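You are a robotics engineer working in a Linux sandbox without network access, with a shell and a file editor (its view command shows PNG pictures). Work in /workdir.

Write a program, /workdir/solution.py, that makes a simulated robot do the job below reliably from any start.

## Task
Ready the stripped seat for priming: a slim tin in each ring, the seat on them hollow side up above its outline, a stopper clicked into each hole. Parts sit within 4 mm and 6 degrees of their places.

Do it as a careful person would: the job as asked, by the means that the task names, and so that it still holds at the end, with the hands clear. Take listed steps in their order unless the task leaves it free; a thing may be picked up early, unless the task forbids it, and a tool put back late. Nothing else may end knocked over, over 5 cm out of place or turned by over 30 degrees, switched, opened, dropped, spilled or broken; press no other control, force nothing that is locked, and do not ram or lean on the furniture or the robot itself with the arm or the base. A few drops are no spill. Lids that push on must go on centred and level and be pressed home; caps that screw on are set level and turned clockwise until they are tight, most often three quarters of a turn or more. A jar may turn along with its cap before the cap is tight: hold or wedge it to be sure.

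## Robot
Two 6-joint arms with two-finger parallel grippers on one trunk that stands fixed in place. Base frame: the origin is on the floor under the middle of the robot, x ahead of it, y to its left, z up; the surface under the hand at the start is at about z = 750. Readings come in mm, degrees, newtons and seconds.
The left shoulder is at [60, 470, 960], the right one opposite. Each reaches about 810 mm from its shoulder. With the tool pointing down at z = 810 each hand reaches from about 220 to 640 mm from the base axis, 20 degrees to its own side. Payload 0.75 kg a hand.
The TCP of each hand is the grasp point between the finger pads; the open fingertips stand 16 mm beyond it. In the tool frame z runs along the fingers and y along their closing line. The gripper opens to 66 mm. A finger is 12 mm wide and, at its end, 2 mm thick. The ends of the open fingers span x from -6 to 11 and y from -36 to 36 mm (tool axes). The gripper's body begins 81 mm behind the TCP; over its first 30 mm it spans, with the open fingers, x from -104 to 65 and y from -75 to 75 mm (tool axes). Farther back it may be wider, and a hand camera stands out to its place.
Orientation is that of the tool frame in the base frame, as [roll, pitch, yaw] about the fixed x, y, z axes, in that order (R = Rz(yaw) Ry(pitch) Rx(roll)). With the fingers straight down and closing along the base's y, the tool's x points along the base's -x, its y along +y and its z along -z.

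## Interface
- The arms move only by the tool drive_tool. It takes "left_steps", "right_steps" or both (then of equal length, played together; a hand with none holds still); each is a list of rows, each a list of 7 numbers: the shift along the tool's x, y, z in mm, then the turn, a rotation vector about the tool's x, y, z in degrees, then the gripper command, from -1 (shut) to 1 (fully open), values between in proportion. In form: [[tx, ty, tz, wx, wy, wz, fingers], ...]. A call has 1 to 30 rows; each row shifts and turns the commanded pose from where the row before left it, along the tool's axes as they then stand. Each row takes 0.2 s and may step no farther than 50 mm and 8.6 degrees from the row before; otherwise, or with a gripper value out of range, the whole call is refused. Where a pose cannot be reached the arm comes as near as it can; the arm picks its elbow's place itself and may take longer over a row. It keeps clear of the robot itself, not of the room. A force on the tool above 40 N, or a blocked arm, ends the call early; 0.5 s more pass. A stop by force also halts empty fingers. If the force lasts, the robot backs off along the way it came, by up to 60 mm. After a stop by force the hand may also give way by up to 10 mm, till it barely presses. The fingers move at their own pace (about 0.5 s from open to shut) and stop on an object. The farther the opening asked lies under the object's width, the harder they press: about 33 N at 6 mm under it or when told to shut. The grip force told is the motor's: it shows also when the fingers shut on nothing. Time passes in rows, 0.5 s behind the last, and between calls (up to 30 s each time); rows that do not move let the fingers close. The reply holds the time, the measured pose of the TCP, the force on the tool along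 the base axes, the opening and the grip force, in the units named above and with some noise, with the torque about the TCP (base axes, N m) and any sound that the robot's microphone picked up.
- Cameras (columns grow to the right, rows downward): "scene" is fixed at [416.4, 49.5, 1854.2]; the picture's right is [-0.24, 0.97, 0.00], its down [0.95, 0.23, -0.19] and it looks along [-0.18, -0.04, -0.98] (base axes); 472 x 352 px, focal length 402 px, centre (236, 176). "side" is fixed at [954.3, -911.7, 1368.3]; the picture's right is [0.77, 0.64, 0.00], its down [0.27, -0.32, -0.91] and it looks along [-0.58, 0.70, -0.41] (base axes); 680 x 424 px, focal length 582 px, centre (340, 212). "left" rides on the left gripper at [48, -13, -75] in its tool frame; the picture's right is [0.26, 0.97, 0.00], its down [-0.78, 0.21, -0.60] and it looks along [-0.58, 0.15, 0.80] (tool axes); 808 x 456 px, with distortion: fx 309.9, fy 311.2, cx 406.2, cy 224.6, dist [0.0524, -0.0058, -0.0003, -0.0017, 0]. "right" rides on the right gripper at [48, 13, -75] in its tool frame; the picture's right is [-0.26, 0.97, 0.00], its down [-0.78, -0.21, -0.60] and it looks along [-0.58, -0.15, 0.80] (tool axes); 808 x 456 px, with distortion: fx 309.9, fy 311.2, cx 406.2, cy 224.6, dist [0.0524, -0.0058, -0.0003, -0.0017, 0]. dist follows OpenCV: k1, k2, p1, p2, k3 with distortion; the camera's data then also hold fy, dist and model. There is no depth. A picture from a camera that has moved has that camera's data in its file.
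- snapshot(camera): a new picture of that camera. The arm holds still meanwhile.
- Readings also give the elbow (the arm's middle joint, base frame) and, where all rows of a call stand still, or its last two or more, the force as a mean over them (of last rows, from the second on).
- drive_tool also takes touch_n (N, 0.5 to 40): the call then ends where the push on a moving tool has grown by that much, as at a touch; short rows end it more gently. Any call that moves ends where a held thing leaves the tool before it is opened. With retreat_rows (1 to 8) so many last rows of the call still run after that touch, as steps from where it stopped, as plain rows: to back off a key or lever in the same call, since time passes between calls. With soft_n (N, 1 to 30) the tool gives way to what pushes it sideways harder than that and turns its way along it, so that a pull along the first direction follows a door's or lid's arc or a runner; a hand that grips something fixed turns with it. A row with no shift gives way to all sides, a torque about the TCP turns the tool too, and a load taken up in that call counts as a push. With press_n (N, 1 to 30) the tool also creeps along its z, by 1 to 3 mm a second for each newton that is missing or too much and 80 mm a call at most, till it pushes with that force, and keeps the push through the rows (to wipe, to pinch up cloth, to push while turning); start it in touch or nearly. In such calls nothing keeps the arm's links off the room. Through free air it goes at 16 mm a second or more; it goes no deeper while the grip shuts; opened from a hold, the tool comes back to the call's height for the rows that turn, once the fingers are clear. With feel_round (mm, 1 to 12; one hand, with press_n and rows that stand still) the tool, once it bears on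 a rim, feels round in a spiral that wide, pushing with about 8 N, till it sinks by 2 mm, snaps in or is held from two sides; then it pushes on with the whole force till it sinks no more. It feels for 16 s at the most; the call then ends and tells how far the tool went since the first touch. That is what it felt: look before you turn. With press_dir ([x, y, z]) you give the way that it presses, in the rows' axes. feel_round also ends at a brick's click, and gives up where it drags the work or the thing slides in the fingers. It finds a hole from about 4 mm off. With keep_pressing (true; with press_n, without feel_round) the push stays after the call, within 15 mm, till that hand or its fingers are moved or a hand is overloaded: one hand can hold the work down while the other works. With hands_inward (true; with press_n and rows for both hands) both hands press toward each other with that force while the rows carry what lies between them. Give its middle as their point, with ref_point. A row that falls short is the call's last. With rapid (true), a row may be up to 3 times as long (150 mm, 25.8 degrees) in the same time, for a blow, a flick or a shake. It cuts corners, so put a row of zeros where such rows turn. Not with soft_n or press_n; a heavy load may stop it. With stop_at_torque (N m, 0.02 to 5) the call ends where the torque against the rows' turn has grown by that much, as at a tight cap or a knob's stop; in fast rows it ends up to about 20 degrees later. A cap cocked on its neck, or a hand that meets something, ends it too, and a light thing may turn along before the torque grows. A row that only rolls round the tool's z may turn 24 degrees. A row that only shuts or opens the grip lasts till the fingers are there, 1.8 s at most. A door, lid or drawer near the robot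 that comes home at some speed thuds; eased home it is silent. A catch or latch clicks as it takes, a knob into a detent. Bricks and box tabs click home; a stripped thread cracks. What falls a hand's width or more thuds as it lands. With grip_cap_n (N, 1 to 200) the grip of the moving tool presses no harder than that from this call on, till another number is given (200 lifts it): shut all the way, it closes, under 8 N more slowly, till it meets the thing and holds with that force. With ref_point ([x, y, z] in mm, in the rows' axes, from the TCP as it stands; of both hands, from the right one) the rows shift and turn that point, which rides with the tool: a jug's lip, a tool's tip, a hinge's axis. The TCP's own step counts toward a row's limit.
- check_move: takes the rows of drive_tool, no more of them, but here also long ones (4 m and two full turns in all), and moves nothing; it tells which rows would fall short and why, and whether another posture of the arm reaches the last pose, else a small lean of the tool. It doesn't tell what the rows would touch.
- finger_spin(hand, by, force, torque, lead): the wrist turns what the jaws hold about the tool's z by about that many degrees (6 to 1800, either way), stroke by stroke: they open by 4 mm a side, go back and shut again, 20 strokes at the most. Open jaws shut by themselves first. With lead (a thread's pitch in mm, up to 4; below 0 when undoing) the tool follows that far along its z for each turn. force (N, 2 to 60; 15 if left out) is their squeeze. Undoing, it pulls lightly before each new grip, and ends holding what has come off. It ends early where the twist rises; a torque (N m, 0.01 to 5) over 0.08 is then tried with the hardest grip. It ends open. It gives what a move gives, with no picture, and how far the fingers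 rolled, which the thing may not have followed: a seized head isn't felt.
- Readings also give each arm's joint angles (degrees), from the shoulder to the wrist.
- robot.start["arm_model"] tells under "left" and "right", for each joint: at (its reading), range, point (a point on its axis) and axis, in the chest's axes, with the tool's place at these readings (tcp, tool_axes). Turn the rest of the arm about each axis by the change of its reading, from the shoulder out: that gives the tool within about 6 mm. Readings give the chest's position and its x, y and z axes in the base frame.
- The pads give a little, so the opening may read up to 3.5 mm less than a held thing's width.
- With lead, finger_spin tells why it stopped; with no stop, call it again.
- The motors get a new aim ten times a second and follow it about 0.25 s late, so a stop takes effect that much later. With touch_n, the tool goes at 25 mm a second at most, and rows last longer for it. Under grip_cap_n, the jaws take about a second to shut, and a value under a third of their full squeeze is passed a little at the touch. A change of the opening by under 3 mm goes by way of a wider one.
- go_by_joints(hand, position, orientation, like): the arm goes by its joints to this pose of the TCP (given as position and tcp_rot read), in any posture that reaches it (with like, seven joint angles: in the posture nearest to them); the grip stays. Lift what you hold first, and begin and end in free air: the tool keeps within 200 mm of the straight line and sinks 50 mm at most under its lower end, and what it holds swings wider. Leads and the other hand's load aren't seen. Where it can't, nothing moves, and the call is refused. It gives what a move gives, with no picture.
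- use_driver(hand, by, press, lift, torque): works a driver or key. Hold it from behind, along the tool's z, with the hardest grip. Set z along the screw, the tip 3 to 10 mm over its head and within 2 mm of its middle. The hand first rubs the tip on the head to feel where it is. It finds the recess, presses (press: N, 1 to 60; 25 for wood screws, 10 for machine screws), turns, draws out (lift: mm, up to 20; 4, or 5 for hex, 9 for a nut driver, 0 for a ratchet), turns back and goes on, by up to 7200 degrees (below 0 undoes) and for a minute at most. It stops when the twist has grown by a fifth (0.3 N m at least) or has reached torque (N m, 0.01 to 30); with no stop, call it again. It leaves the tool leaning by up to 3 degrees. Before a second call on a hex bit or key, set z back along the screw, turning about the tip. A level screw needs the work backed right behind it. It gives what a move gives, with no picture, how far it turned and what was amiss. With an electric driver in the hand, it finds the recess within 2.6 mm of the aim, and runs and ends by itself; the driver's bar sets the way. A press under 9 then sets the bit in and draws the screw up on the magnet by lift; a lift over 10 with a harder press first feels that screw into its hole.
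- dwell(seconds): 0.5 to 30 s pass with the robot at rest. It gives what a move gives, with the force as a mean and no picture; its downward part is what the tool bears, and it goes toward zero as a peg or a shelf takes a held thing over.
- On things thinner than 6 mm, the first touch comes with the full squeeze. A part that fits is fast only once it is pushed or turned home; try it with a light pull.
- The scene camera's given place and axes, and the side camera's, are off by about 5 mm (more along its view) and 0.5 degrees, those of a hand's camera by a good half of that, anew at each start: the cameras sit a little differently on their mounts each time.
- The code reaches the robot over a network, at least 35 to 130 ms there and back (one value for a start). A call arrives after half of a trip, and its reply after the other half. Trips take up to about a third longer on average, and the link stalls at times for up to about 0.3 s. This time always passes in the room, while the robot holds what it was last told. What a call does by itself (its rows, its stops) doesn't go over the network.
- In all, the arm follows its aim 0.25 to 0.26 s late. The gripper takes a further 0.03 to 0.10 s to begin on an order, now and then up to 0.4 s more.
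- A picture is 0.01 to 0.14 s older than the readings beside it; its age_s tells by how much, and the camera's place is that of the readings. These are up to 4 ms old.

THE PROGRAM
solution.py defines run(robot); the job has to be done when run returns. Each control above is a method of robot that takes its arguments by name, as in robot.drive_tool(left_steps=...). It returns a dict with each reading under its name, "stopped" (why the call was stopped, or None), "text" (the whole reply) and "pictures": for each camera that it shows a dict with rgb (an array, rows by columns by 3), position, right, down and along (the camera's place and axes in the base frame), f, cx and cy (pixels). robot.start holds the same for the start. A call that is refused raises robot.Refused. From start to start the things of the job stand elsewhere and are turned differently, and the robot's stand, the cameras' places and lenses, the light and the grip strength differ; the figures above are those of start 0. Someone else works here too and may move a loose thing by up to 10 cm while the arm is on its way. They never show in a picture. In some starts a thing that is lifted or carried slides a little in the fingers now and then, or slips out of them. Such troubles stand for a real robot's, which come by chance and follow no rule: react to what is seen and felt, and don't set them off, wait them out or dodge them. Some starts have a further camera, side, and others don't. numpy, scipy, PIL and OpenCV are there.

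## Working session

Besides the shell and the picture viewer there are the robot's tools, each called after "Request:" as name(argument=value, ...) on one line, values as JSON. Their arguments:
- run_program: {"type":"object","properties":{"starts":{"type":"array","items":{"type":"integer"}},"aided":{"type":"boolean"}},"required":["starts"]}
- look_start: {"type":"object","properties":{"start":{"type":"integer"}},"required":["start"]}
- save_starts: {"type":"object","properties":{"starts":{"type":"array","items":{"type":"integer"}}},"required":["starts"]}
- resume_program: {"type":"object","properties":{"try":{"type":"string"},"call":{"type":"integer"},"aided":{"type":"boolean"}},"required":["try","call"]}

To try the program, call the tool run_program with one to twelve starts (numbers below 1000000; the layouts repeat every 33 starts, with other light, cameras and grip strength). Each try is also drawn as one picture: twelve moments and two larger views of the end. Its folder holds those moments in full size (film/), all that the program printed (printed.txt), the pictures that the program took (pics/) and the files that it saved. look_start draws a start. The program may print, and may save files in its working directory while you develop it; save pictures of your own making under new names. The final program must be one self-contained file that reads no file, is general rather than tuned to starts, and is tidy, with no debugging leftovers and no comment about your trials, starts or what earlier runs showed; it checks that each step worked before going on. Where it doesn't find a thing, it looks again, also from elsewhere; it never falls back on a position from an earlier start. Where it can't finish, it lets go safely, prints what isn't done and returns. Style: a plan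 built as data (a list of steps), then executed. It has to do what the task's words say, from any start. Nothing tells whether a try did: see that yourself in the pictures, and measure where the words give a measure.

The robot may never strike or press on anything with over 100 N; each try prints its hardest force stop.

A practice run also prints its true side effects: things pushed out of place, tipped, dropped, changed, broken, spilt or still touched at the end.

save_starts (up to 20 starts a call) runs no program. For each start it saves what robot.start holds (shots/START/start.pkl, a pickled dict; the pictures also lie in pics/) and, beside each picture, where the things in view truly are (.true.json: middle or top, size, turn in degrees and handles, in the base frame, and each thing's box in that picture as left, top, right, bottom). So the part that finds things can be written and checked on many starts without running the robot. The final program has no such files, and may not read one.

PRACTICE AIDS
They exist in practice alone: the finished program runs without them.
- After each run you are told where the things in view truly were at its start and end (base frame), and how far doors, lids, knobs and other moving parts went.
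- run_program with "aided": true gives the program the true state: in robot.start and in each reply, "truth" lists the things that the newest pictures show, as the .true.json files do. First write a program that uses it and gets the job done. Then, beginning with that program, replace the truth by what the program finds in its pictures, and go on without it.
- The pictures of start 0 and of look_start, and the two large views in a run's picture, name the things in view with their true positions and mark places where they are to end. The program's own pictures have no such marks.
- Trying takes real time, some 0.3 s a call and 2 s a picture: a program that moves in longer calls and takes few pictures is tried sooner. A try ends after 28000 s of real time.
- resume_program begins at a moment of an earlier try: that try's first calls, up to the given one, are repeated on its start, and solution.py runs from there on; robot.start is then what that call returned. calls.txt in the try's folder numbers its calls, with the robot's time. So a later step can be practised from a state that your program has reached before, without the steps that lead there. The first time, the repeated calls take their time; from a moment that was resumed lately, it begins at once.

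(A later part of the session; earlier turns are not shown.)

View /workdir/v/a.png

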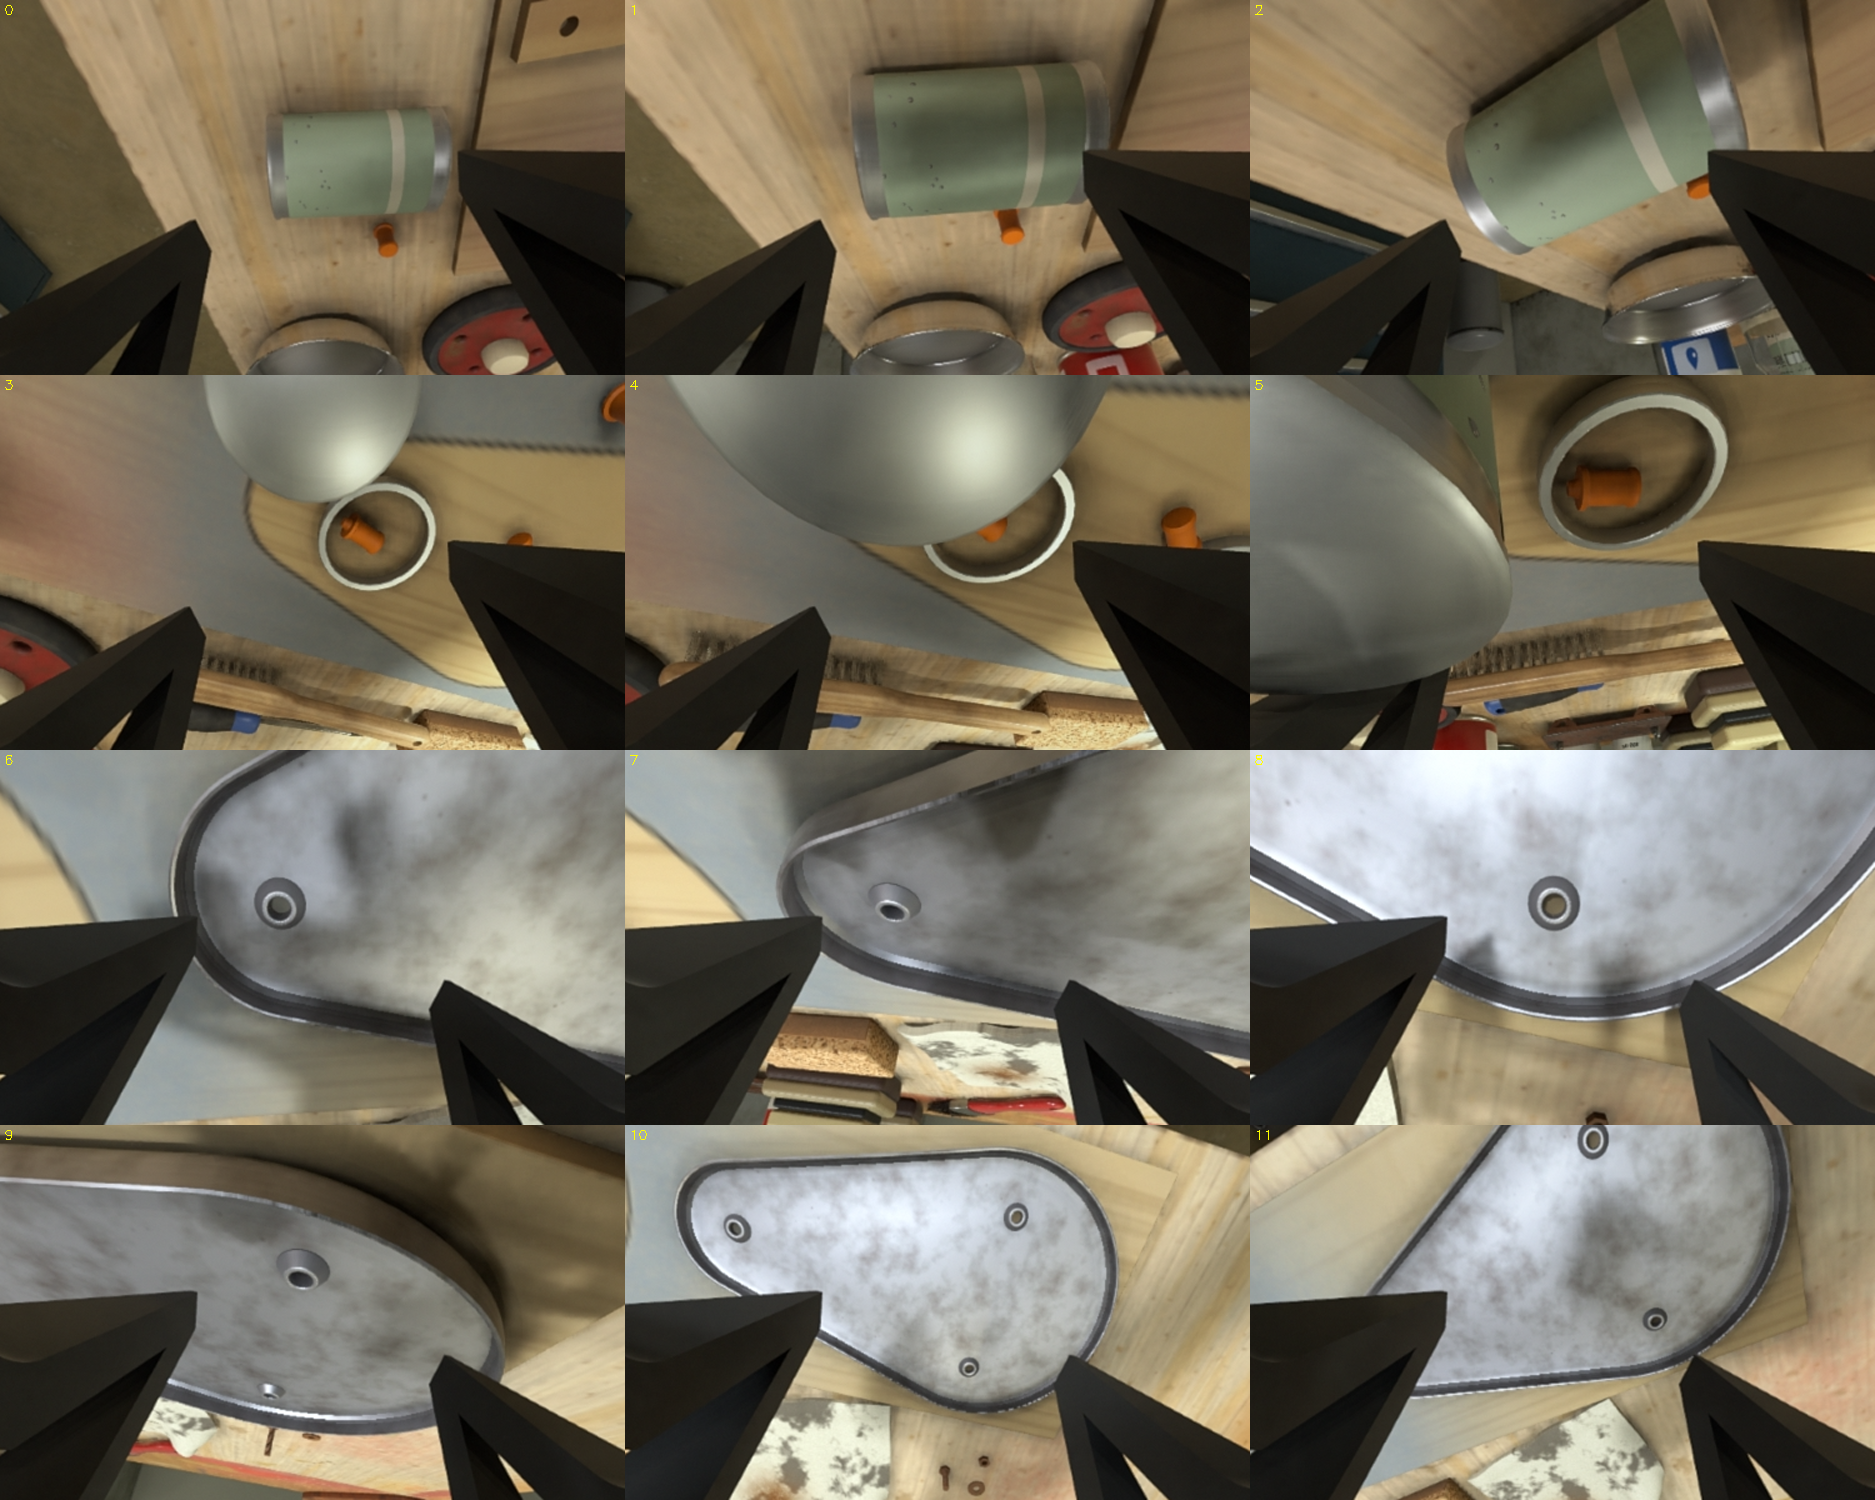

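```bash
cd /workdir && ls && cat build.sh && wc -l src/*.py && cat src/a_geometry.py src/b_pictures.py
```

```text
ba_board.pkl
ba_board.py
ba_fing.pkl
ba_fing.py
build.sh
fit0.py
kin0.py
kin1.py
kin2.py
kin3.py
lib.py
lst.py
mont.py
p.py
p1.py
p_common.py
pics
probe_head.py
runs
shots
solution.py
src
start0
t1.py
t2.py
util.py
v
#!/bin/bash
# build.sh probe.py : library + logging + probe -> solution.py ; lib.py is the importable library
cd /workdir; cat src/[a-z]_*.py > lib.py; cat lib.py src/dev.py $1 > solution.py
  102 src/a_geometry.py
  230 src/b_pictures.py
   66 src/c_models.py
  191 src/d_arm.py
   26 src/dev.py
  615 total
import cv2
import numpy as np
from scipy.interpolate import CubicSpline
from scipy.spatial.transform import Rotation

# ---------------------------------------------------------------- geometry
# Poses are 4 x 4 matrices in millimetres. Places are kept in the board's frame:
# origin in the middle of its top face, z up, y from the outline's nose to its rear.

X, Y, Z = np.eye(3)


class Trouble(Exception):
    """A step did not work out."""


def unit(v):
    v = np.asarray(v, float)
    return v / np.maximum(np.linalg.norm(v, axis=-1, keepdims=True), 1e-12)


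def norm(v):
    return float(np.linalg.norm(v))


def cross(a, b):
    return np.array([a[1] * b[2] - a[2] * b[1], a[2] * b[0] - a[0] * b[2], a[0] * b[1] - a[1] * b[0]])


def turn(rotvec):
    return cv2.Rodrigues(np.asarray(rotvec, float))[0]


def about(axis, degrees):
    return turn(np.asarray(axis) * np.radians(degrees))


def rotvec(R):
    skew = np.array([R[2, 1] - R[1, 2], R[0, 2] - R[2, 0], R[1, 0] - R[0, 1]]) / 2
    sin, cos = norm(skew), (np.trace(R) - 1) / 2
    if cos < -0.9:
        return Rotation.from_matrix(R).as_rotvec()
    return skew * np.arctan2(sin, cos) / sin if sin > 1e-9 else skew


def angle(a, b):
    return float(np.degrees(np.arccos(np.clip(unit(a) @ unit(b), -1, 1))))


def pose(p=(0, 0, 0), R=None):
    T = np.eye(4)
    T[:3, 3] = p
    if R is not None:
        T[:3, :3] = R
    return T


def inv(T):
    return pose(-T[:3, :3].T @ T[:3, 3], T[:3, :3].T)


def apply(T, points):
    return np.asarray(points, float) @ T[:3, :3].T + T[:3, 3]


def shifted(T, d):
    return pose(T[:3, 3] + d, T[:3, :3])


def nudged(T, d):
    """T shifted by d[:3] and turned about its own origin by d[3:] (radians), in the outer axes."""
    return pose(T[:3, 3] + d[:3], turn(d[3:6]) @ T[:3, :3])


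def gap(A, B):
    """The nudge that takes B to A."""
    return np.concatenate([A[:3, 3] - B[:3, 3], rotvec(A[:3, :3] @ B[:3, :3].T)])


def between(A, B, stride=30.0, twist=7.0):
    """Poses on the straight way from A to B, without A, at most so many millimetres and degrees apart."""
    d = gap(B, A)
    count = int(max(1, np.ceil(norm(d[:3]) / stride), np.ceil(np.degrees(norm(d[3:])) / twist)))
    return [nudged(A, d * k / count) for k in range(1, count + 1)]


def along(p, axis):
    """A pose at p whose z is the given axis."""
    z = unit(axis)
    x = unit(cross(Y if abs(z[1]) < 0.9 else X, z))
    return pose(p, np.column_stack([x, cross(z, x), z]))


def spread(mm, degrees):
    """Covariance of a nudge."""
    return np.diag(np.r_[np.broadcast_to(mm, 3), np.radians(np.broadcast_to(degrees, 3))] ** 2)


def tool_down(yaw=0.0, lean=0.0):
    """Fingers down, then leaning toward the heading yaw; the camera is on the side they lean away from."""
    return about(Z, yaw) @ about(Y, -lean) @ np.diag([-1.0, 1.0, -1.0])


# ---------------------------------------------------------------- pictures and edge fitting

class Picture:
    """One picture with its lens, its place (T) and channels that depend little on the light."""

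    def __init__(self, data):
        self.f = np.array([data["f"], data.get("fy", data["f"])], float)
        self.centre = np.array([data["cx"], data["cy"]], float) - 0.5
        self.dist = np.array(data.get("dist", np.zeros(5)), float)
        u, _, vt = np.linalg.svd(np.array([data["right"], data["down"], data["along"]], float).T)
        self.T = pose(data["position"], u @ vt)
        self.rgb = np.asarray(data["rgb"])[..., :3]
        self.height, self.width = self.rgb.shape[:2]
        soft = cv2.GaussianBlur(self.rgb.astype(np.float32), (0, 0), 0.7) + 8
        self.channel = {"light": np.log(soft.mean(2)),
                        "warm": np.log(soft[..., 0] / soft[..., 2]),
                        "red": np.log(soft[..., 0] / soft[..., 1])}
        self.hidden = np.zeros((self.height, self.width), np.uint8)

    def pixels(self, q):
        """Pixels of points given in the camera's own axes."""
        z = np.maximum(q[..., 2], 1e-3)
        x, y = q[..., 0] / z, q[..., 1] / z
        k1, k2, p1, p2, _ = self.dist
        r = np.minimum(x * x + y * y, 4.0)
        x, y = np.clip(x, -20, 20), np.clip(y, -20, 20)
        grow = 1 + k1 * r + k2 * r * r
        return np.stack([x * grow + 2 * p1 * x * y + p2 * (r + 2 * x * x),
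                         y * grow + p1 * (r + 2 * y * y) + 2 * p2 * x * y], -1) * self.f + self.centre

    def project(self, points):
        return self.pixels(apply(inv(self.T), points))

    def ray(self, uv):
        lens = np.array([[self.f[0], 0, self.centre[0]], [0, self.f[1], self.centre[1]], [0, 0, 1]])
        q = cv2.undistortPoints(np.array([[uv]], float), lens, self.dist)[0, 0]
        return unit(self.T[:3, :3] @ np.r_[q, 1.0])

    def on_level(self, uv, z):
        ray = self.ray(uv)
        return self.T[:3, 3] + ray * (z - self.T[2, 3]) / min(ray[2], -1e-3)

    def sample(self, image, uv):
        flat = np.asarray(uv, np.float32).reshape(-1, 2)
        if len(flat) == 0:
            return np.zeros(np.shape(uv)[:-1], image.dtype)
        grid = np.resize(flat, (-(-len(flat) // 1024), 1024, 2))
        got = cv2.remap(image, grid, None, cv2.INTER_LINEAR, borderMode=cv2.BORDER_REPLICATE)
        return got.ravel()[:len(flat)].reshape(np.shape(uv)[:-1])

    def shows(self, q, hidden=None):
        """Which points, in the camera's axes, are in the picture and not hidden."""
        uv = self.pixels(q)
        inside = (q[..., 2] > 10) & (uv > 3).all(-1) & (uv < [self.width - 4, self.height - 4]).all(-1)
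        return inside & (self.sample(self.hidden if hidden is None else hidden, uv) == 0)

    def silhouette(self, bodies, margin=0, T=None):
        """Mask of the convex hulls of point sets, whose frame is T as seen from the camera."""
        T = inv(self.T) if T is None else T
        mask = np.zeros_like(self.hidden)
        for points in bodies:
            q = apply(T, points)
            if (q[:, 2] > 5).sum() < 3:
                continue
            q[:, 2] = np.maximum(q[:, 2], 5)
            hull = cv2.convexHull(np.clip(self.pixels(q), -4000, 4000).astype(np.float32))
            hull = np.rint(hull).astype(np.int32)
            cv2.fillConvexPoly(mask, hull, 255)
            if margin:
                cv2.polylines(mask, [hull], True, 255, 2 * margin)
        return mask


# How each kind of edge shows: its channel, its form, and the contrast that counts as seen.
# A step rises toward the sample's "across" direction; a band is lower than both its sides.
KINDS = {"line": ("light", "band", 0.06), "steel": ("warm", "band", 0.15), "brighter": ("light", "step", 0.15),
         "warmer": ("warm", "step", 0.08), "redder": ("red", "step", 0.06), "any": (None, "change", 0.07)}


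class Edges:
    """Samples on a thing's edges: place, direction along and across, kind and width."""

    def __init__(self, points, tangents, across, kind, width=0.0):
        self.points = np.asarray(points, float)
        count = len(self.points)
        self.tangents = unit(np.broadcast_to(tangents, (count, 3)))
        self.across = unit(np.broadcast_to(across, (count, 3)))
        self.kind = np.broadcast_to(kind, count)
        self.width = np.broadcast_to(width, count)

    def __getitem__(self, keep):
        return Edges(self.points[keep], self.tangents[keep], self.across[keep], self.kind[keep], self.width[keep])

    def __add__(self, other):
        return Edges(*(np.concatenate([getattr(self, name), getattr(other, name)])
                       for name in ("points", "tangents", "across", "kind", "width")))


def circle(centre, radius, count, kind, width=0.0, outward=1):
    a = np.linspace(0, 2 * np.pi, count, endpoint=False)
    out = np.column_stack([np.cos(a), np.sin(a), 0 * a])
    return Edges(np.asarray(centre) + radius * out, np.cross(Z, out), outward * out, kind, width)


def segment(a, b, count, across, kind):
    return Edges(np.linspace(a, b, count), np.subtract(b, a), across, kind)


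class Scan:
    """The contrast of a model's edges, scanned across each of them in one picture."""

    def __init__(self, picture, edges, seen_as, hidden, reach, step):
        q = apply(seen_as, edges.points)
        keep = picture.shows(q, hidden)
        edges, q, R = edges[keep], q[keep], seen_as[:3, :3]
        self.picture, self.points, self.kind = picture, edges.points, edges.kind
        self.uv = picture.pixels(q)
        tangent = unit(picture.pixels(q + 0.1 * edges.tangents @ R.T) - self.uv)
        normal = tangent[:, ::-1] * [-1, 1]
        scale = 10 * ((picture.pixels(q + 0.1 * edges.across @ R.T) - self.uv) * normal).sum(1)
        self.normal = normal * np.where(scale < 0, -1, 1)[:, None]
        self.offsets = np.arange(-reach, reach + 1e-6, step)
        self.contrast = np.zeros((len(q), len(self.offsets)), np.float32)
        for kind in set(edges.kind):
            some = edges.kind == kind
            self.contrast[some] = self.profile(some, np.maximum(edges.width * abs(scale) / 2, 1.0)[some], *KINDS[kind])
        path = self.uv[:, None] + self.normal[:, None] * self.offsets[:, None]
        self.contrast[picture.sample(picture.hidden if hidden is None else hidden, path) > 0] = 0

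    def profile(self, some, half, channel, form, least):
        def rise(name, at):
            path = self.uv[some][:, None] + self.normal[some][:, None] * (self.offsets + at[:, None])[..., None]
            image, normal = self.picture.channel[name], self.normal[some][:, None]
            return self.picture.sample(image, path + normal) - self.picture.sample(image, path - normal)

        if form == "band":
            into, out = -rise(channel, -half), rise(channel, half)
            return np.minimum(into + out, 6 * np.minimum(into, out)) / least
        if form == "step":
            return rise(channel, 0 * half) / least
        return np.sqrt(sum((gain * rise(name, 0 * half)) ** 2
                           for name, gain in (("light", 0.4), ("warm", 0.7), ("red", 1.3)))) / least

    def moves(self, seen_as):
        """How far each sample lies along its scan line when the thing is seen so."""
        return ((self.picture.pixels(apply(seen_as, self.points)) - self.uv) * self.normal).sum(1)

    def peaks(self):
        """For each sample the offset of its best edge, nearer ones preferred, and whether there is one."""
        c, t = self.contrast, self.offsets
        top = (c[:, 1:-1] >= c[:, :-2]) & (c[:, 1:-1] >= c[:, 2:]) & (c[:, 1:-1] > 1)
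        i = np.argmax(top * np.sqrt(np.maximum(c[:, 1:-1], 0)) / (1 + (t[1:-1] / t[-1]) ** 2), 1) + 1
        rows = np.arange(len(c))
        before, at, after = c[rows, i - 1], c[rows, i], c[rows, i + 1]
        fine = np.clip(0.5 * (before - after) / np.minimum(before - 2 * at + after, -1e-6), -1, 1)
        return t[i] + fine * (t[1] - t[0]), top.any(1)


class Fit:
    """Fits unknowns x, with mean 0 and covariance prior, so that models lie on their edges.

    Each term is (picture, model, seen_as, hidden): seen_as(x) is the model's pose in the camera's
    axes, model(eye) gives the edges that show from a point in the model's frame, and hidden is
    a mask of what is covered, or None for the picture's own.
    """

    def __init__(self, terms, prior, noise=1.0):
        self.terms, self.prior, self.noise = terms, prior, noise
        self.x, self.cov = np.zeros(len(prior)), prior
        self.found, self.share = np.zeros(len(terms), int), np.zeros(len(terms))
        scans = self.scan(1, 1)
        if sum(len(s.points) for s in scans) < 6:
            return
        slope = self.slopes(scans)
        reach = min(3 * np.percentile(np.sqrt(((slope @ prior) * slope).sum(1)), 80), 70)
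        scale = 1.0
        while reach > 5:
            self.search(np.ceil(reach), scale)
            reach, scale = reach / 3, scale / 3
        for reach in (5, 3.5, 2.5, 2.5):
            self.refine(reach)

    def scan(self, reach, step):
        views = [seen_as(self.x) for _, _, seen_as, _ in self.terms]
        return [Scan(picture, model(inv(view)[:3, 3]), view, hidden, reach, step)
                for (picture, model, _, hidden), view in zip(self.terms, views)]

    def moves(self, scans, x):
        return np.concatenate([s.moves(term[2](x)) for s, term in zip(scans, self.terms)])

    def slopes(self, scans):
        steps = 0.01 * np.sqrt(np.diag(self.prior))
        return np.column_stack([self.moves(scans, self.x + d) / h for d, h in zip(np.diag(steps), steps)])

    def search(self, reach, scale):
        """Random search, narrowing down, for the unknowns that put most samples on edges."""
        scans = self.scan(reach, 1.0)
        contrast = np.vstack([s.contrast for s in scans])
        if len(contrast) < 6:
            return
        merit = cv2.GaussianBlur(np.clip(contrast / 3, 0, 1), (9, 1), float(np.clip(reach / 20, 0.7, 2.0)))
        merit = np.pad(merit - merit.mean(1, keepdims=True), ((0, 0), (1, 1)))
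        root = np.linalg.cholesky(self.prior)
        slope, here = self.slopes(scans) @ root, np.linalg.solve(root, self.x)
        rng = np.random.default_rng(0)
        tries = np.vstack([0 * here, scale * rng.normal(size=(4000, len(here)))])
        for round_ in range(7):
            at = np.clip(np.rint(tries @ slope.T + reach + 1).astype(int), 0, merit.shape[1] - 1)
            score = merit[np.arange(len(merit)), at].sum(1) - 0.5 * ((tries + here) ** 2).sum(1)
            best = tries[np.argsort(-score)[:40]]
            jitter = rng.normal(size=(1000, len(here))) * scale * 0.3 * 0.7 ** round_
            tries = np.vstack([best, np.repeat(best, 25, 0) + jitter])
        self.x = self.x + root @ best[0]

    def refine(self, reach):
        scans = self.scan(reach, 0.5)
        if sum(len(s.points) for s in scans) < 6:
            return
        wanted, seen = (np.concatenate(part) for part in zip(*(s.peaks() for s in scans)))
        slope, stiff, d = self.slopes(scans), np.linalg.inv(self.prior), 0 * self.x
        for _ in range(5):
            weight = seen / (1 + ((wanted - slope @ d) / (reach / 4)) ** 2) / self.noise ** 2
            self.cov = np.linalg.inv(slope.T @ (slope * weight[:, None]) + stiff)
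            d = self.cov @ (slope.T @ (weight * wanted) - stiff @ self.x)
        self.x = self.x + d
        good = np.split(seen & (abs(wanted - slope @ d) < 1.2), np.cumsum([len(s.points) for s in scans])[:-1])
        self.found = np.array([g.sum() for g in good])
        self.share = np.array([g.sum() / max(len(g), 1) for g in good])
```

```bash
cd /workdir && cat src/c_models.py src/d_arm.py src/dev.py p_common.py util.py mont.py
```

```text
# ---------------------------------------------------------------- the things' shapes

def saddle(grow, z, count):
    """Points, tangents and outward normals of the seat's contour, grown by so many millimetres."""
    (rear_y, rear_r), (nose_y, nose_r) = SADDLE
    rear_r, nose_r = rear_r + grow, nose_r + grow
    slant = np.arcsin((rear_r - nose_r) / (rear_y - nose_y))
    ends = np.cumsum([rear_r * (np.pi / 2 + slant), (rear_y - nose_y) * np.cos(slant), nose_r * (np.pi / 2 - slant)])
    s = (np.arange(count) + 0.5) / count * 2 * ends[2] - ends[2]
    a = np.interp(abs(s), [0, *ends], [0, np.pi / 2 + slant, np.pi / 2 + slant, np.pi]) * np.sign(s)
    out = np.column_stack([np.sin(a), np.cos(a), 0 * a])
    radius = np.interp(abs(s), ends[:2], [rear_r, nose_r])
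    points = out * radius[:, None] + np.outer(np.interp(abs(s), ends[:2], [rear_y, nose_y]), Y) + z * Z
    return points, np.cross(Z, out), out


def drum(radius, z0, z1, count=16):
    return np.vstack([circle([0, 0, z], radius, count, "any").points for z in (z0, z1)])


def box(low, high):
    return np.array([[x, y, z] for x in (low[0], high[0]) for y in (low[1], high[1]) for z in (low[2], high[2])], float)


SADDLE = ((60.0, 94.0), (-114.0, 40.0))     # the two circles that the seat's contour wraps: y, radius
OUTLINE = np.array([0.0, -83.0, 0.0])
RINGS = np.array([[0.0, -161.0, 0.0], [0.0, -25.0, 0.0]])
RING_RADIUS, RING_HEIGHT = 31.5, 8.0
RACK = np.array([[-58.3, y, 10.0] for y in (-389.3, -341.3, -293.3)])
BOARD_HALF, BENCH = np.array([109.0, 418.0]), -9.0
TIN_RADIUS, TIN_HEIGHT = 28.0, 92.0


def board_edges():
    points, tangents, out = saddle(0.0, 0.0, 200)
    edges = Edges(points + OUTLINE, tangents, out, "line", 2.0)
    for ring in RINGS:
        edges += circle(ring + RING_HEIGHT * Z, RING_RADIUS, 48, "steel", 4.0)
    for hole in RACK:
        edges += circle(hole, 4.2, 8, "brighter")
    for side in (-1, 1):
        edges += segment([side * BOARD_HALF[0], -240, 0], [side * BOARD_HALF[0], 40, 0], 30, side * X, "warmer")
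    return edges


BOARD = board_edges()


def finger_edges(opening):
    """The straight edges in the open fingers' silhouettes, in the tool's frame."""
    lines = [([9.1, 3.9, 11.5], [16.9, 19.6, -26.0], 14, [1, 1, 1]),
             ([6.0, 0.0, 15.2], [0.0, 0.0, 15.25], 6, [0, -1, 0.3]),
             ([-1.95, 0.13, 13.16], [-20.07, 5.12, -37.25], 20, [-0.3, -1, 0])]
    parts = [segment((a + opening / 2 * Y) * flip, (b + opening / 2 * Y) * flip, count, across * flip, "brighter")
             for flip in np.array([[1, 1, 1], [1, -1, 1]]) for a, b, count, across in lines]
    return sum(parts[1:], parts[0])


def finger_bodies(opening):
    """Convex pieces of the fingers, in the tool's frame."""
    blade = [[8.2, 0, 15.5], [8.2, 2, 15.5], [-1, 0, 15.5], [-1, 2, 15.5], [22, 30, -50], [22, 0, -50],
             [-29, 0, -62], [-29, 30, -62], [20, 0, -68], [20, 30, -68]]
    knuckle = [[17 + 11 * np.cos(a), y, -49 + 11 * np.sin(a)] for a in np.linspace(-1.5, 2, 8) for y in (0, 25)]
    return [(np.array(part) + opening / 2 * Y) * [1, side, 1] for part in (blade, knuckle) for side in (1, -1)]


# ---------------------------------------------------------------- the arms

def angle_about(axis, u, v):
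    u, v = u - axis * (axis @ u), v - axis * (axis @ v)
    return np.arctan2(axis @ cross(u, v), u @ v)


class Chain:
    """An arm's kinematics as its motors tell them, in the robot's base frame. Angles are radians."""

    def __init__(self, model, chest):
        live = [j for j, (low, high) in enumerate(model["range"]) if high > low]
        self.live = live
        self.at = np.radians(model["at"])[live]
        self.low, self.high = np.radians(model["range"])[live].T
        self.axes = unit(np.array(model["axis"])[live] @ chest[:3, :3].T)
        self.points = apply(chest, np.array(model["point"])[live])
        u, _, vt = np.linalg.svd(np.array(model["tool_axes"]).T)
        self.tool = chest @ pose(model["tcp"], u @ vt)

    def forward(self, q):
        """The tool's pose, and each joint's axis and point."""
        T, axes, points = np.eye(4), [], []
        for axis, point, change in zip(self.axes, self.points, q - self.at):
            axes.append(T[:3, :3] @ axis)
            points.append(apply(T, point))
            R = turn(axis * change)
            T = T @ pose(point - R @ point, R)
        return T @ self.tool, np.array(axes), np.array(points)

    def inverse(self, T):
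        """Joint angles with the elbow up and the wrist bent down; None if T is too far away."""
        a, p = self.axes, self.points
        wrist = apply(T @ inv(self.tool), p[4])
        d = np.zeros(6)
        d[0] = angle_about(a[0], p[4] - p[0], wrist - p[0])
        reach = turn(-a[0] * d[0]) @ (wrist - p[1])
        upper, fore = p[2] - p[1], p[4] - p[2]
        cos = (reach @ reach - upper @ upper - fore @ fore) / (2 * norm(upper) * norm(fore))
        if abs(cos) > 1:
            return None
        d[2] = np.arccos(cos) - angle_about(a[2], upper, fore)
        d[1] = angle_about(a[1], upper + turn(a[2] * d[2]) @ fore, reach)
        rest = (turn(a[0] * d[0]) @ turn(a[1] * d[1]) @ turn(a[2] * d[2])).T @ T[:3, :3] @ self.tool[:3, :3].T
        bend = angle_about(a[4], a[3], a[5])
        wanted = np.radians(angle(a[3], rest @ a[5]))
        d[4] = min((wanted - bend, -wanted - bend), key=lambda change: -(self.at[4] + change))
        d[3] = angle_about(a[3], turn(a[4] * d[4]) @ a[5], rest @ a[5])
        d[5] = angle_about(a[5], a[4], (turn(a[3] * d[3]) @ turn(a[4] * d[4])).T @ rest @ a[4])
        return (self.at + d + np.pi) % (2 * np.pi) - np.pi


class Arm:
    """One arm with its camera. It learns from the board where its tool truly is, and moves in the board's frame."""

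    SLACK = spread(0.7, 0.2)

    def __init__(self, body, name):
        self.body, self.name = body, name
        start = body.readings
        self.chain = Chain(start["arm_model"][name], pose(start["chest position"], np.array(start["chest axes"]).T))
        self.aim = self.read
        self.grip = 1.0
        self.mount = inv(self.read) @ Picture(start["pictures"][name]).T
        self.base = np.eye(4)
        self.errors = np.zeros(18)    # nudge of the base, offsets of the joints, nudge of the tool
        self.doubt = np.diag(np.r_[10, 10, 6, np.radians([0.3, 0.3, 0.5, 0.7, 0.7, 0.7, 3, 2, 3]),
                                   0.6, 0.4, 0.5, np.radians([0.15] * 3)] ** 2)
        self.local, self.local_at = np.zeros(6), np.eye(4)

    def reading(self, what):
        return np.array(self.body.readings[f"{self.name}_{what}"], float)

    @property
    def read(self):
        return pose(self.reading("position"), Rotation.from_euler("xyz", self.reading("tcp_rot"), degrees=True).as_matrix())

    @property
    def opening(self):
        return float(self.reading("width"))

    def joints(self, read):
        q = self.chain.inverse(read)
        return np.radians(self.reading("joint angles"))[self.chain.live] if q is None else q

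    def predict(self, read, errors):
        _, axes, points = self.chain.forward(self.joints(read))
        T = read @ nudged(np.eye(4), errors[12:])
        for axis, point, offset in list(zip(axes, points, errors[6:12]))[::-1]:
            R = turn(axis * offset)
            T = pose(point - R @ point, R) @ T
        return nudged(np.eye(4), errors[:6]) @ self.base @ T

    def true(self, read):
        """Where the tool is in the board's frame when it reads so."""
        away = gap(read, self.local_at)
        fading = np.exp(-(norm(away[:3]) / 150) ** 2 - (norm(away[3:]) / 0.5) ** 2)
        return nudged(self.predict(read, self.errors), self.local * fading)

    @property
    def tool(self):
        return self.true(self.read)

    def reading_for(self, T):
        read = inv(self.base) @ T
        for _ in range(5):
            read = inv(self.base) @ T @ inv(self.true(read)) @ self.base @ read
        return read

    # -- seeing

    def snap(self):
        picture = self.body.snap(self.name)
        picture.T = self.tool @ self.mount
        picture.hidden = picture.silhouette(finger_bodies(self.opening), 4, inv(self.mount))
        return picture

    def find_mount(self, pictures):
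        """Finds how the camera sits on the hand, from pictures of the open fingers."""
        edges = finger_edges(self.opening)
        fit = Fit([(p, lambda eye: edges, lambda x: inv(nudged(self.mount, x)), 0 * p.hidden) for p in pictures],
                  spread([2.5, 2.5, 3.5], 0.25), 0.7)
        self.mount = nudged(self.mount, fit.x)
        return fit.share.mean()

    def locate(self, picture, covers=()):
        """Places a new picture by the board in it, and learns the arm's errors from that."""
        read = self.read
        guess = self.predict(read, self.errors)
        steps = 0.01 * np.sqrt(np.diag(self.doubt))
        slope = np.column_stack([gap(self.predict(read, self.errors + d), guess) / h for d, h in zip(np.diag(steps), steps)])
        prior = slope @ self.doubt @ slope.T + self.SLACK
        hidden = picture.hidden | picture.silhouette(covers, 6)
        fit = Fit([(picture, lambda eye: BOARD, lambda x: inv(nudged(guess, x) @ self.mount), hidden)], prior)
        picture.fit = fit
        if fit.found[0] < 30 or fit.share[0] < 0.4 or fit.x @ np.linalg.solve(prior, fit.x) > 60:
            return False
        gain = self.doubt @ slope.T @ np.linalg.inv(prior)
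        self.errors = self.errors + gain @ fit.x
        self.doubt = self.doubt - gain @ (prior - fit.cov) @ gain.T
        self.local, self.local_at = gap(nudged(guess, fit.x), self.predict(read, self.errors)), read
        picture.T = self.tool @ self.mount
        return True

    # -- moving

    def drive(self, aims, rest=0, **options):
        """Leads the commanded pose through the aims, which are poses as read."""
        rows, last = [], self.aim
        for aim in aims:
            for part in between(last, aim, 48.0, 8.4):
                step = inv(last) @ part
                rows.append([*map(float, step[:3, 3]), *map(float, np.degrees(rotvec(step[:3, :3]))), self.grip])
                last = part
        rows += [[0.0] * 6 + [self.grip]] * rest
        for first in range(0, len(rows), 30):
            reply = self.body.call("drive_tool", **{f"{self.name}_steps": rows[first:first + 30]}, **options)
            if reply["stopped"]:
                self.aim = self.read
                return reply["stopped"]
        self.aim = last
        return None

    def sweep(self, goal, stride=38.0, twist=8.0):
        """Aims that take the joints evenly to the goal."""
        q0, q1 = self.joints(self.aim), self.joints(goal)
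        start, end = gap(self.aim, self.chain.forward(q0)[0]), gap(goal, self.chain.forward(q1)[0])
        for count in range(1, 200):
            aims = [nudged(self.chain.forward(q0 + (q1 - q0) * t)[0], start * (1 - t) + end * t)
                    for t in np.linspace(0, 1, count + 1)]
            steps = [gap(b, a) for a, b in zip(aims, aims[1:])]
            if all(norm(d[:3]) <= stride and np.degrees(norm(d[3:])) <= twist for d in steps):
                return aims[1:]
        raise Trouble("no smooth way for the arm")


class Body:
    """The link to the robot, with its newest readings."""

    def __init__(self, robot):
        self.robot, self.readings, self.text = robot, dict(robot.start), ""

    def call(self, control, **arguments):
        reply = getattr(self.robot, control)(**arguments)
        self.readings.update(reply)
        return reply

    def snap(self, camera):
        return Picture(self.robot.snapshot(camera=camera)["pictures"][camera])


# ---- development only: logging
import pickle, time, sys
LOG=[]
class Logged:
    def __init__(s,robot):
        s.r=robot; s.start=robot.start; s.Refused=robot.Refused; s.last={k:v for k,v in robot.start.items() if k!='pictures'}; s.tag=''; s.n=0
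        LOG.append(('start',None,s.last,None)); s.truth=robot.start.get('truth')
    def __getattr__(s,name):
        def f(**kw):
            r=getattr(s.r,name)(**kw); s.n+=1
            if r.get('truth'): s.truth=r['truth']
            if name=='snapshot':
                c=dict(r['pictures'][kw['camera']]); c['rgb']=cv2.imencode('.png',c['rgb'])[1]
                LOG.append(('snap',kw['camera'],{**s.last,'truth':r.get('truth'),'tag':s.tag,'n':s.n},c))
            else:
                if name!='check_move': s.last={k:v for k,v in r.items() if k!='pictures'}
                LOG.append((name,kw,{**{k:v for k,v in r.items() if k!='pictures'},'tag':s.tag,'n':s.n},None))
            return r
        return f
    def things(s,name):
        T=s.truth['things'] if isinstance(s.truth,dict) else s.truth
        return [t for t in T if t['name']==name]
def save(extra=None): pickle.dump(LOG+[('extra',None,extra,None)],open('log.pkl','wb'))
np.set_printoptions(precision=2,suppress=True,linewidth=200)
def dg(d): return np.r_[d[:3],np.degrees(d[3:])]
def setup(robot,calib=True):
    rb=Logged(robot);body=Body(rb);arms={h:Arm(body,h) for h in('left','right')}
    b=np.array(rb.things('spraying board')[0]['centre'])
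    for h,a in arms.items():
        a.base=pose(-b);a.find_mount([Picture(rb.start['pictures'][h])])
    return rb,body,arms,b
def go(a,T,rest=1):
    r=a.reading_for(T);assert a.chain.inverse(r) is not None,'unreachable'
    return a.drive(a.sweep(r),rest)
def heading(a,p):
    d=np.array(p)-apply(a.base,a.chain.points[1]);return np.degrees(np.arctan2(d[1],d[0]))
def park(a,b):
    sg=1 if a.name=='left' else -1
    go(a,pose(np.array([330,sg*560,1040])-b,tool_down(0,0)))
def camview(a,target,dist,yaw,lean,aimrow=0.0):
    R=tool_down(yaw,lean);d=unit(R@np.array([-0.35,0,1]));c=np.array(target)-d*dist
    return pose(c-R@a.mount[:3,3],R)
OUT=[]
def run(robot):
    try: main(robot)
    finally: save(OUT)
import numpy as np, cv2, json, glob, pickle
def truth(s):
    T={}
    for f in glob.glob(f'shots/{s}/pics/*.true.json'):
        for t in json.load(open(f))['things']: T[(t['name'],tuple(t['centre']))]=t
    return list(T.values())
def start(s): return pickle.load(open(f'shots/{s}/start.pkl','rb'))
def proj(c,P):
    R=np.array([c['right'],c['down'],c['along']],float)
    q=(np.asarray(P,float)-np.array(c['position']))@R.T
    x=q[...,0]/q[...,2];y=q[...,1]/q[...,2]
    if 'dist' in c:
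        k1,k2,p1,p2,k3=c['dist'];r=x*x+y*y;g=1+k1*r+k2*r*r+k3*r**3
        x,y=x*g+2*p1*x*y+p2*(r+2*x*x),y*g+p1*(r+2*y*y)+2*p2*x*y
    return np.stack([c['f']*x+c['cx'],c.get('fy',c['f'])*y+c['cy']],-1)
def load(run):
    L=pickle.load(open(f'runs/{run}/log.pkl','rb'));out=[]
    for tag,h,r,c in L:
        if tag=='snap':
            c=dict(c);c['rgb']=cv2.imdecode(c['rgb'],1);out.append((h,r,c))
    return out
import cv2,sys,numpy as np
def mont(files,cols,out,scale=1.0,labels=None):
    ims=[]
    for i,f in enumerate(files):
        im=cv2.imread(f) if isinstance(f,str) else f.copy()
        if scale!=1: im=cv2.resize(im,None,fx=scale,fy=scale,interpolation=cv2.INTER_CUBIC if scale>1 else cv2.INTER_AREA)
        l=labels[i] if labels else (f[-28:] if isinstance(f,str) else str(i))
        cv2.putText(im,str(l),(4,14),0,0.45,(0,255,255),1)
        ims.append(im)
    h=max(i.shape[0] for i in ims);w=max(i.shape[1] for i in ims)
    rows=(len(ims)+cols-1)//cols
    M=np.zeros((rows*h,cols*w,3),np.uint8)
    for i,im in enumerate(ims):
        M[i//cols*h:i//cols*h+im.shape[0],i%cols*w:i%cols*w+im.shape[1]]=im
    cv2.imwrite(out,M)
if __name__=='__main__':
    mont(sys.argv[4:],int(sys.argv[2]),sys.argv[1],float(sys.argv[3]))
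```

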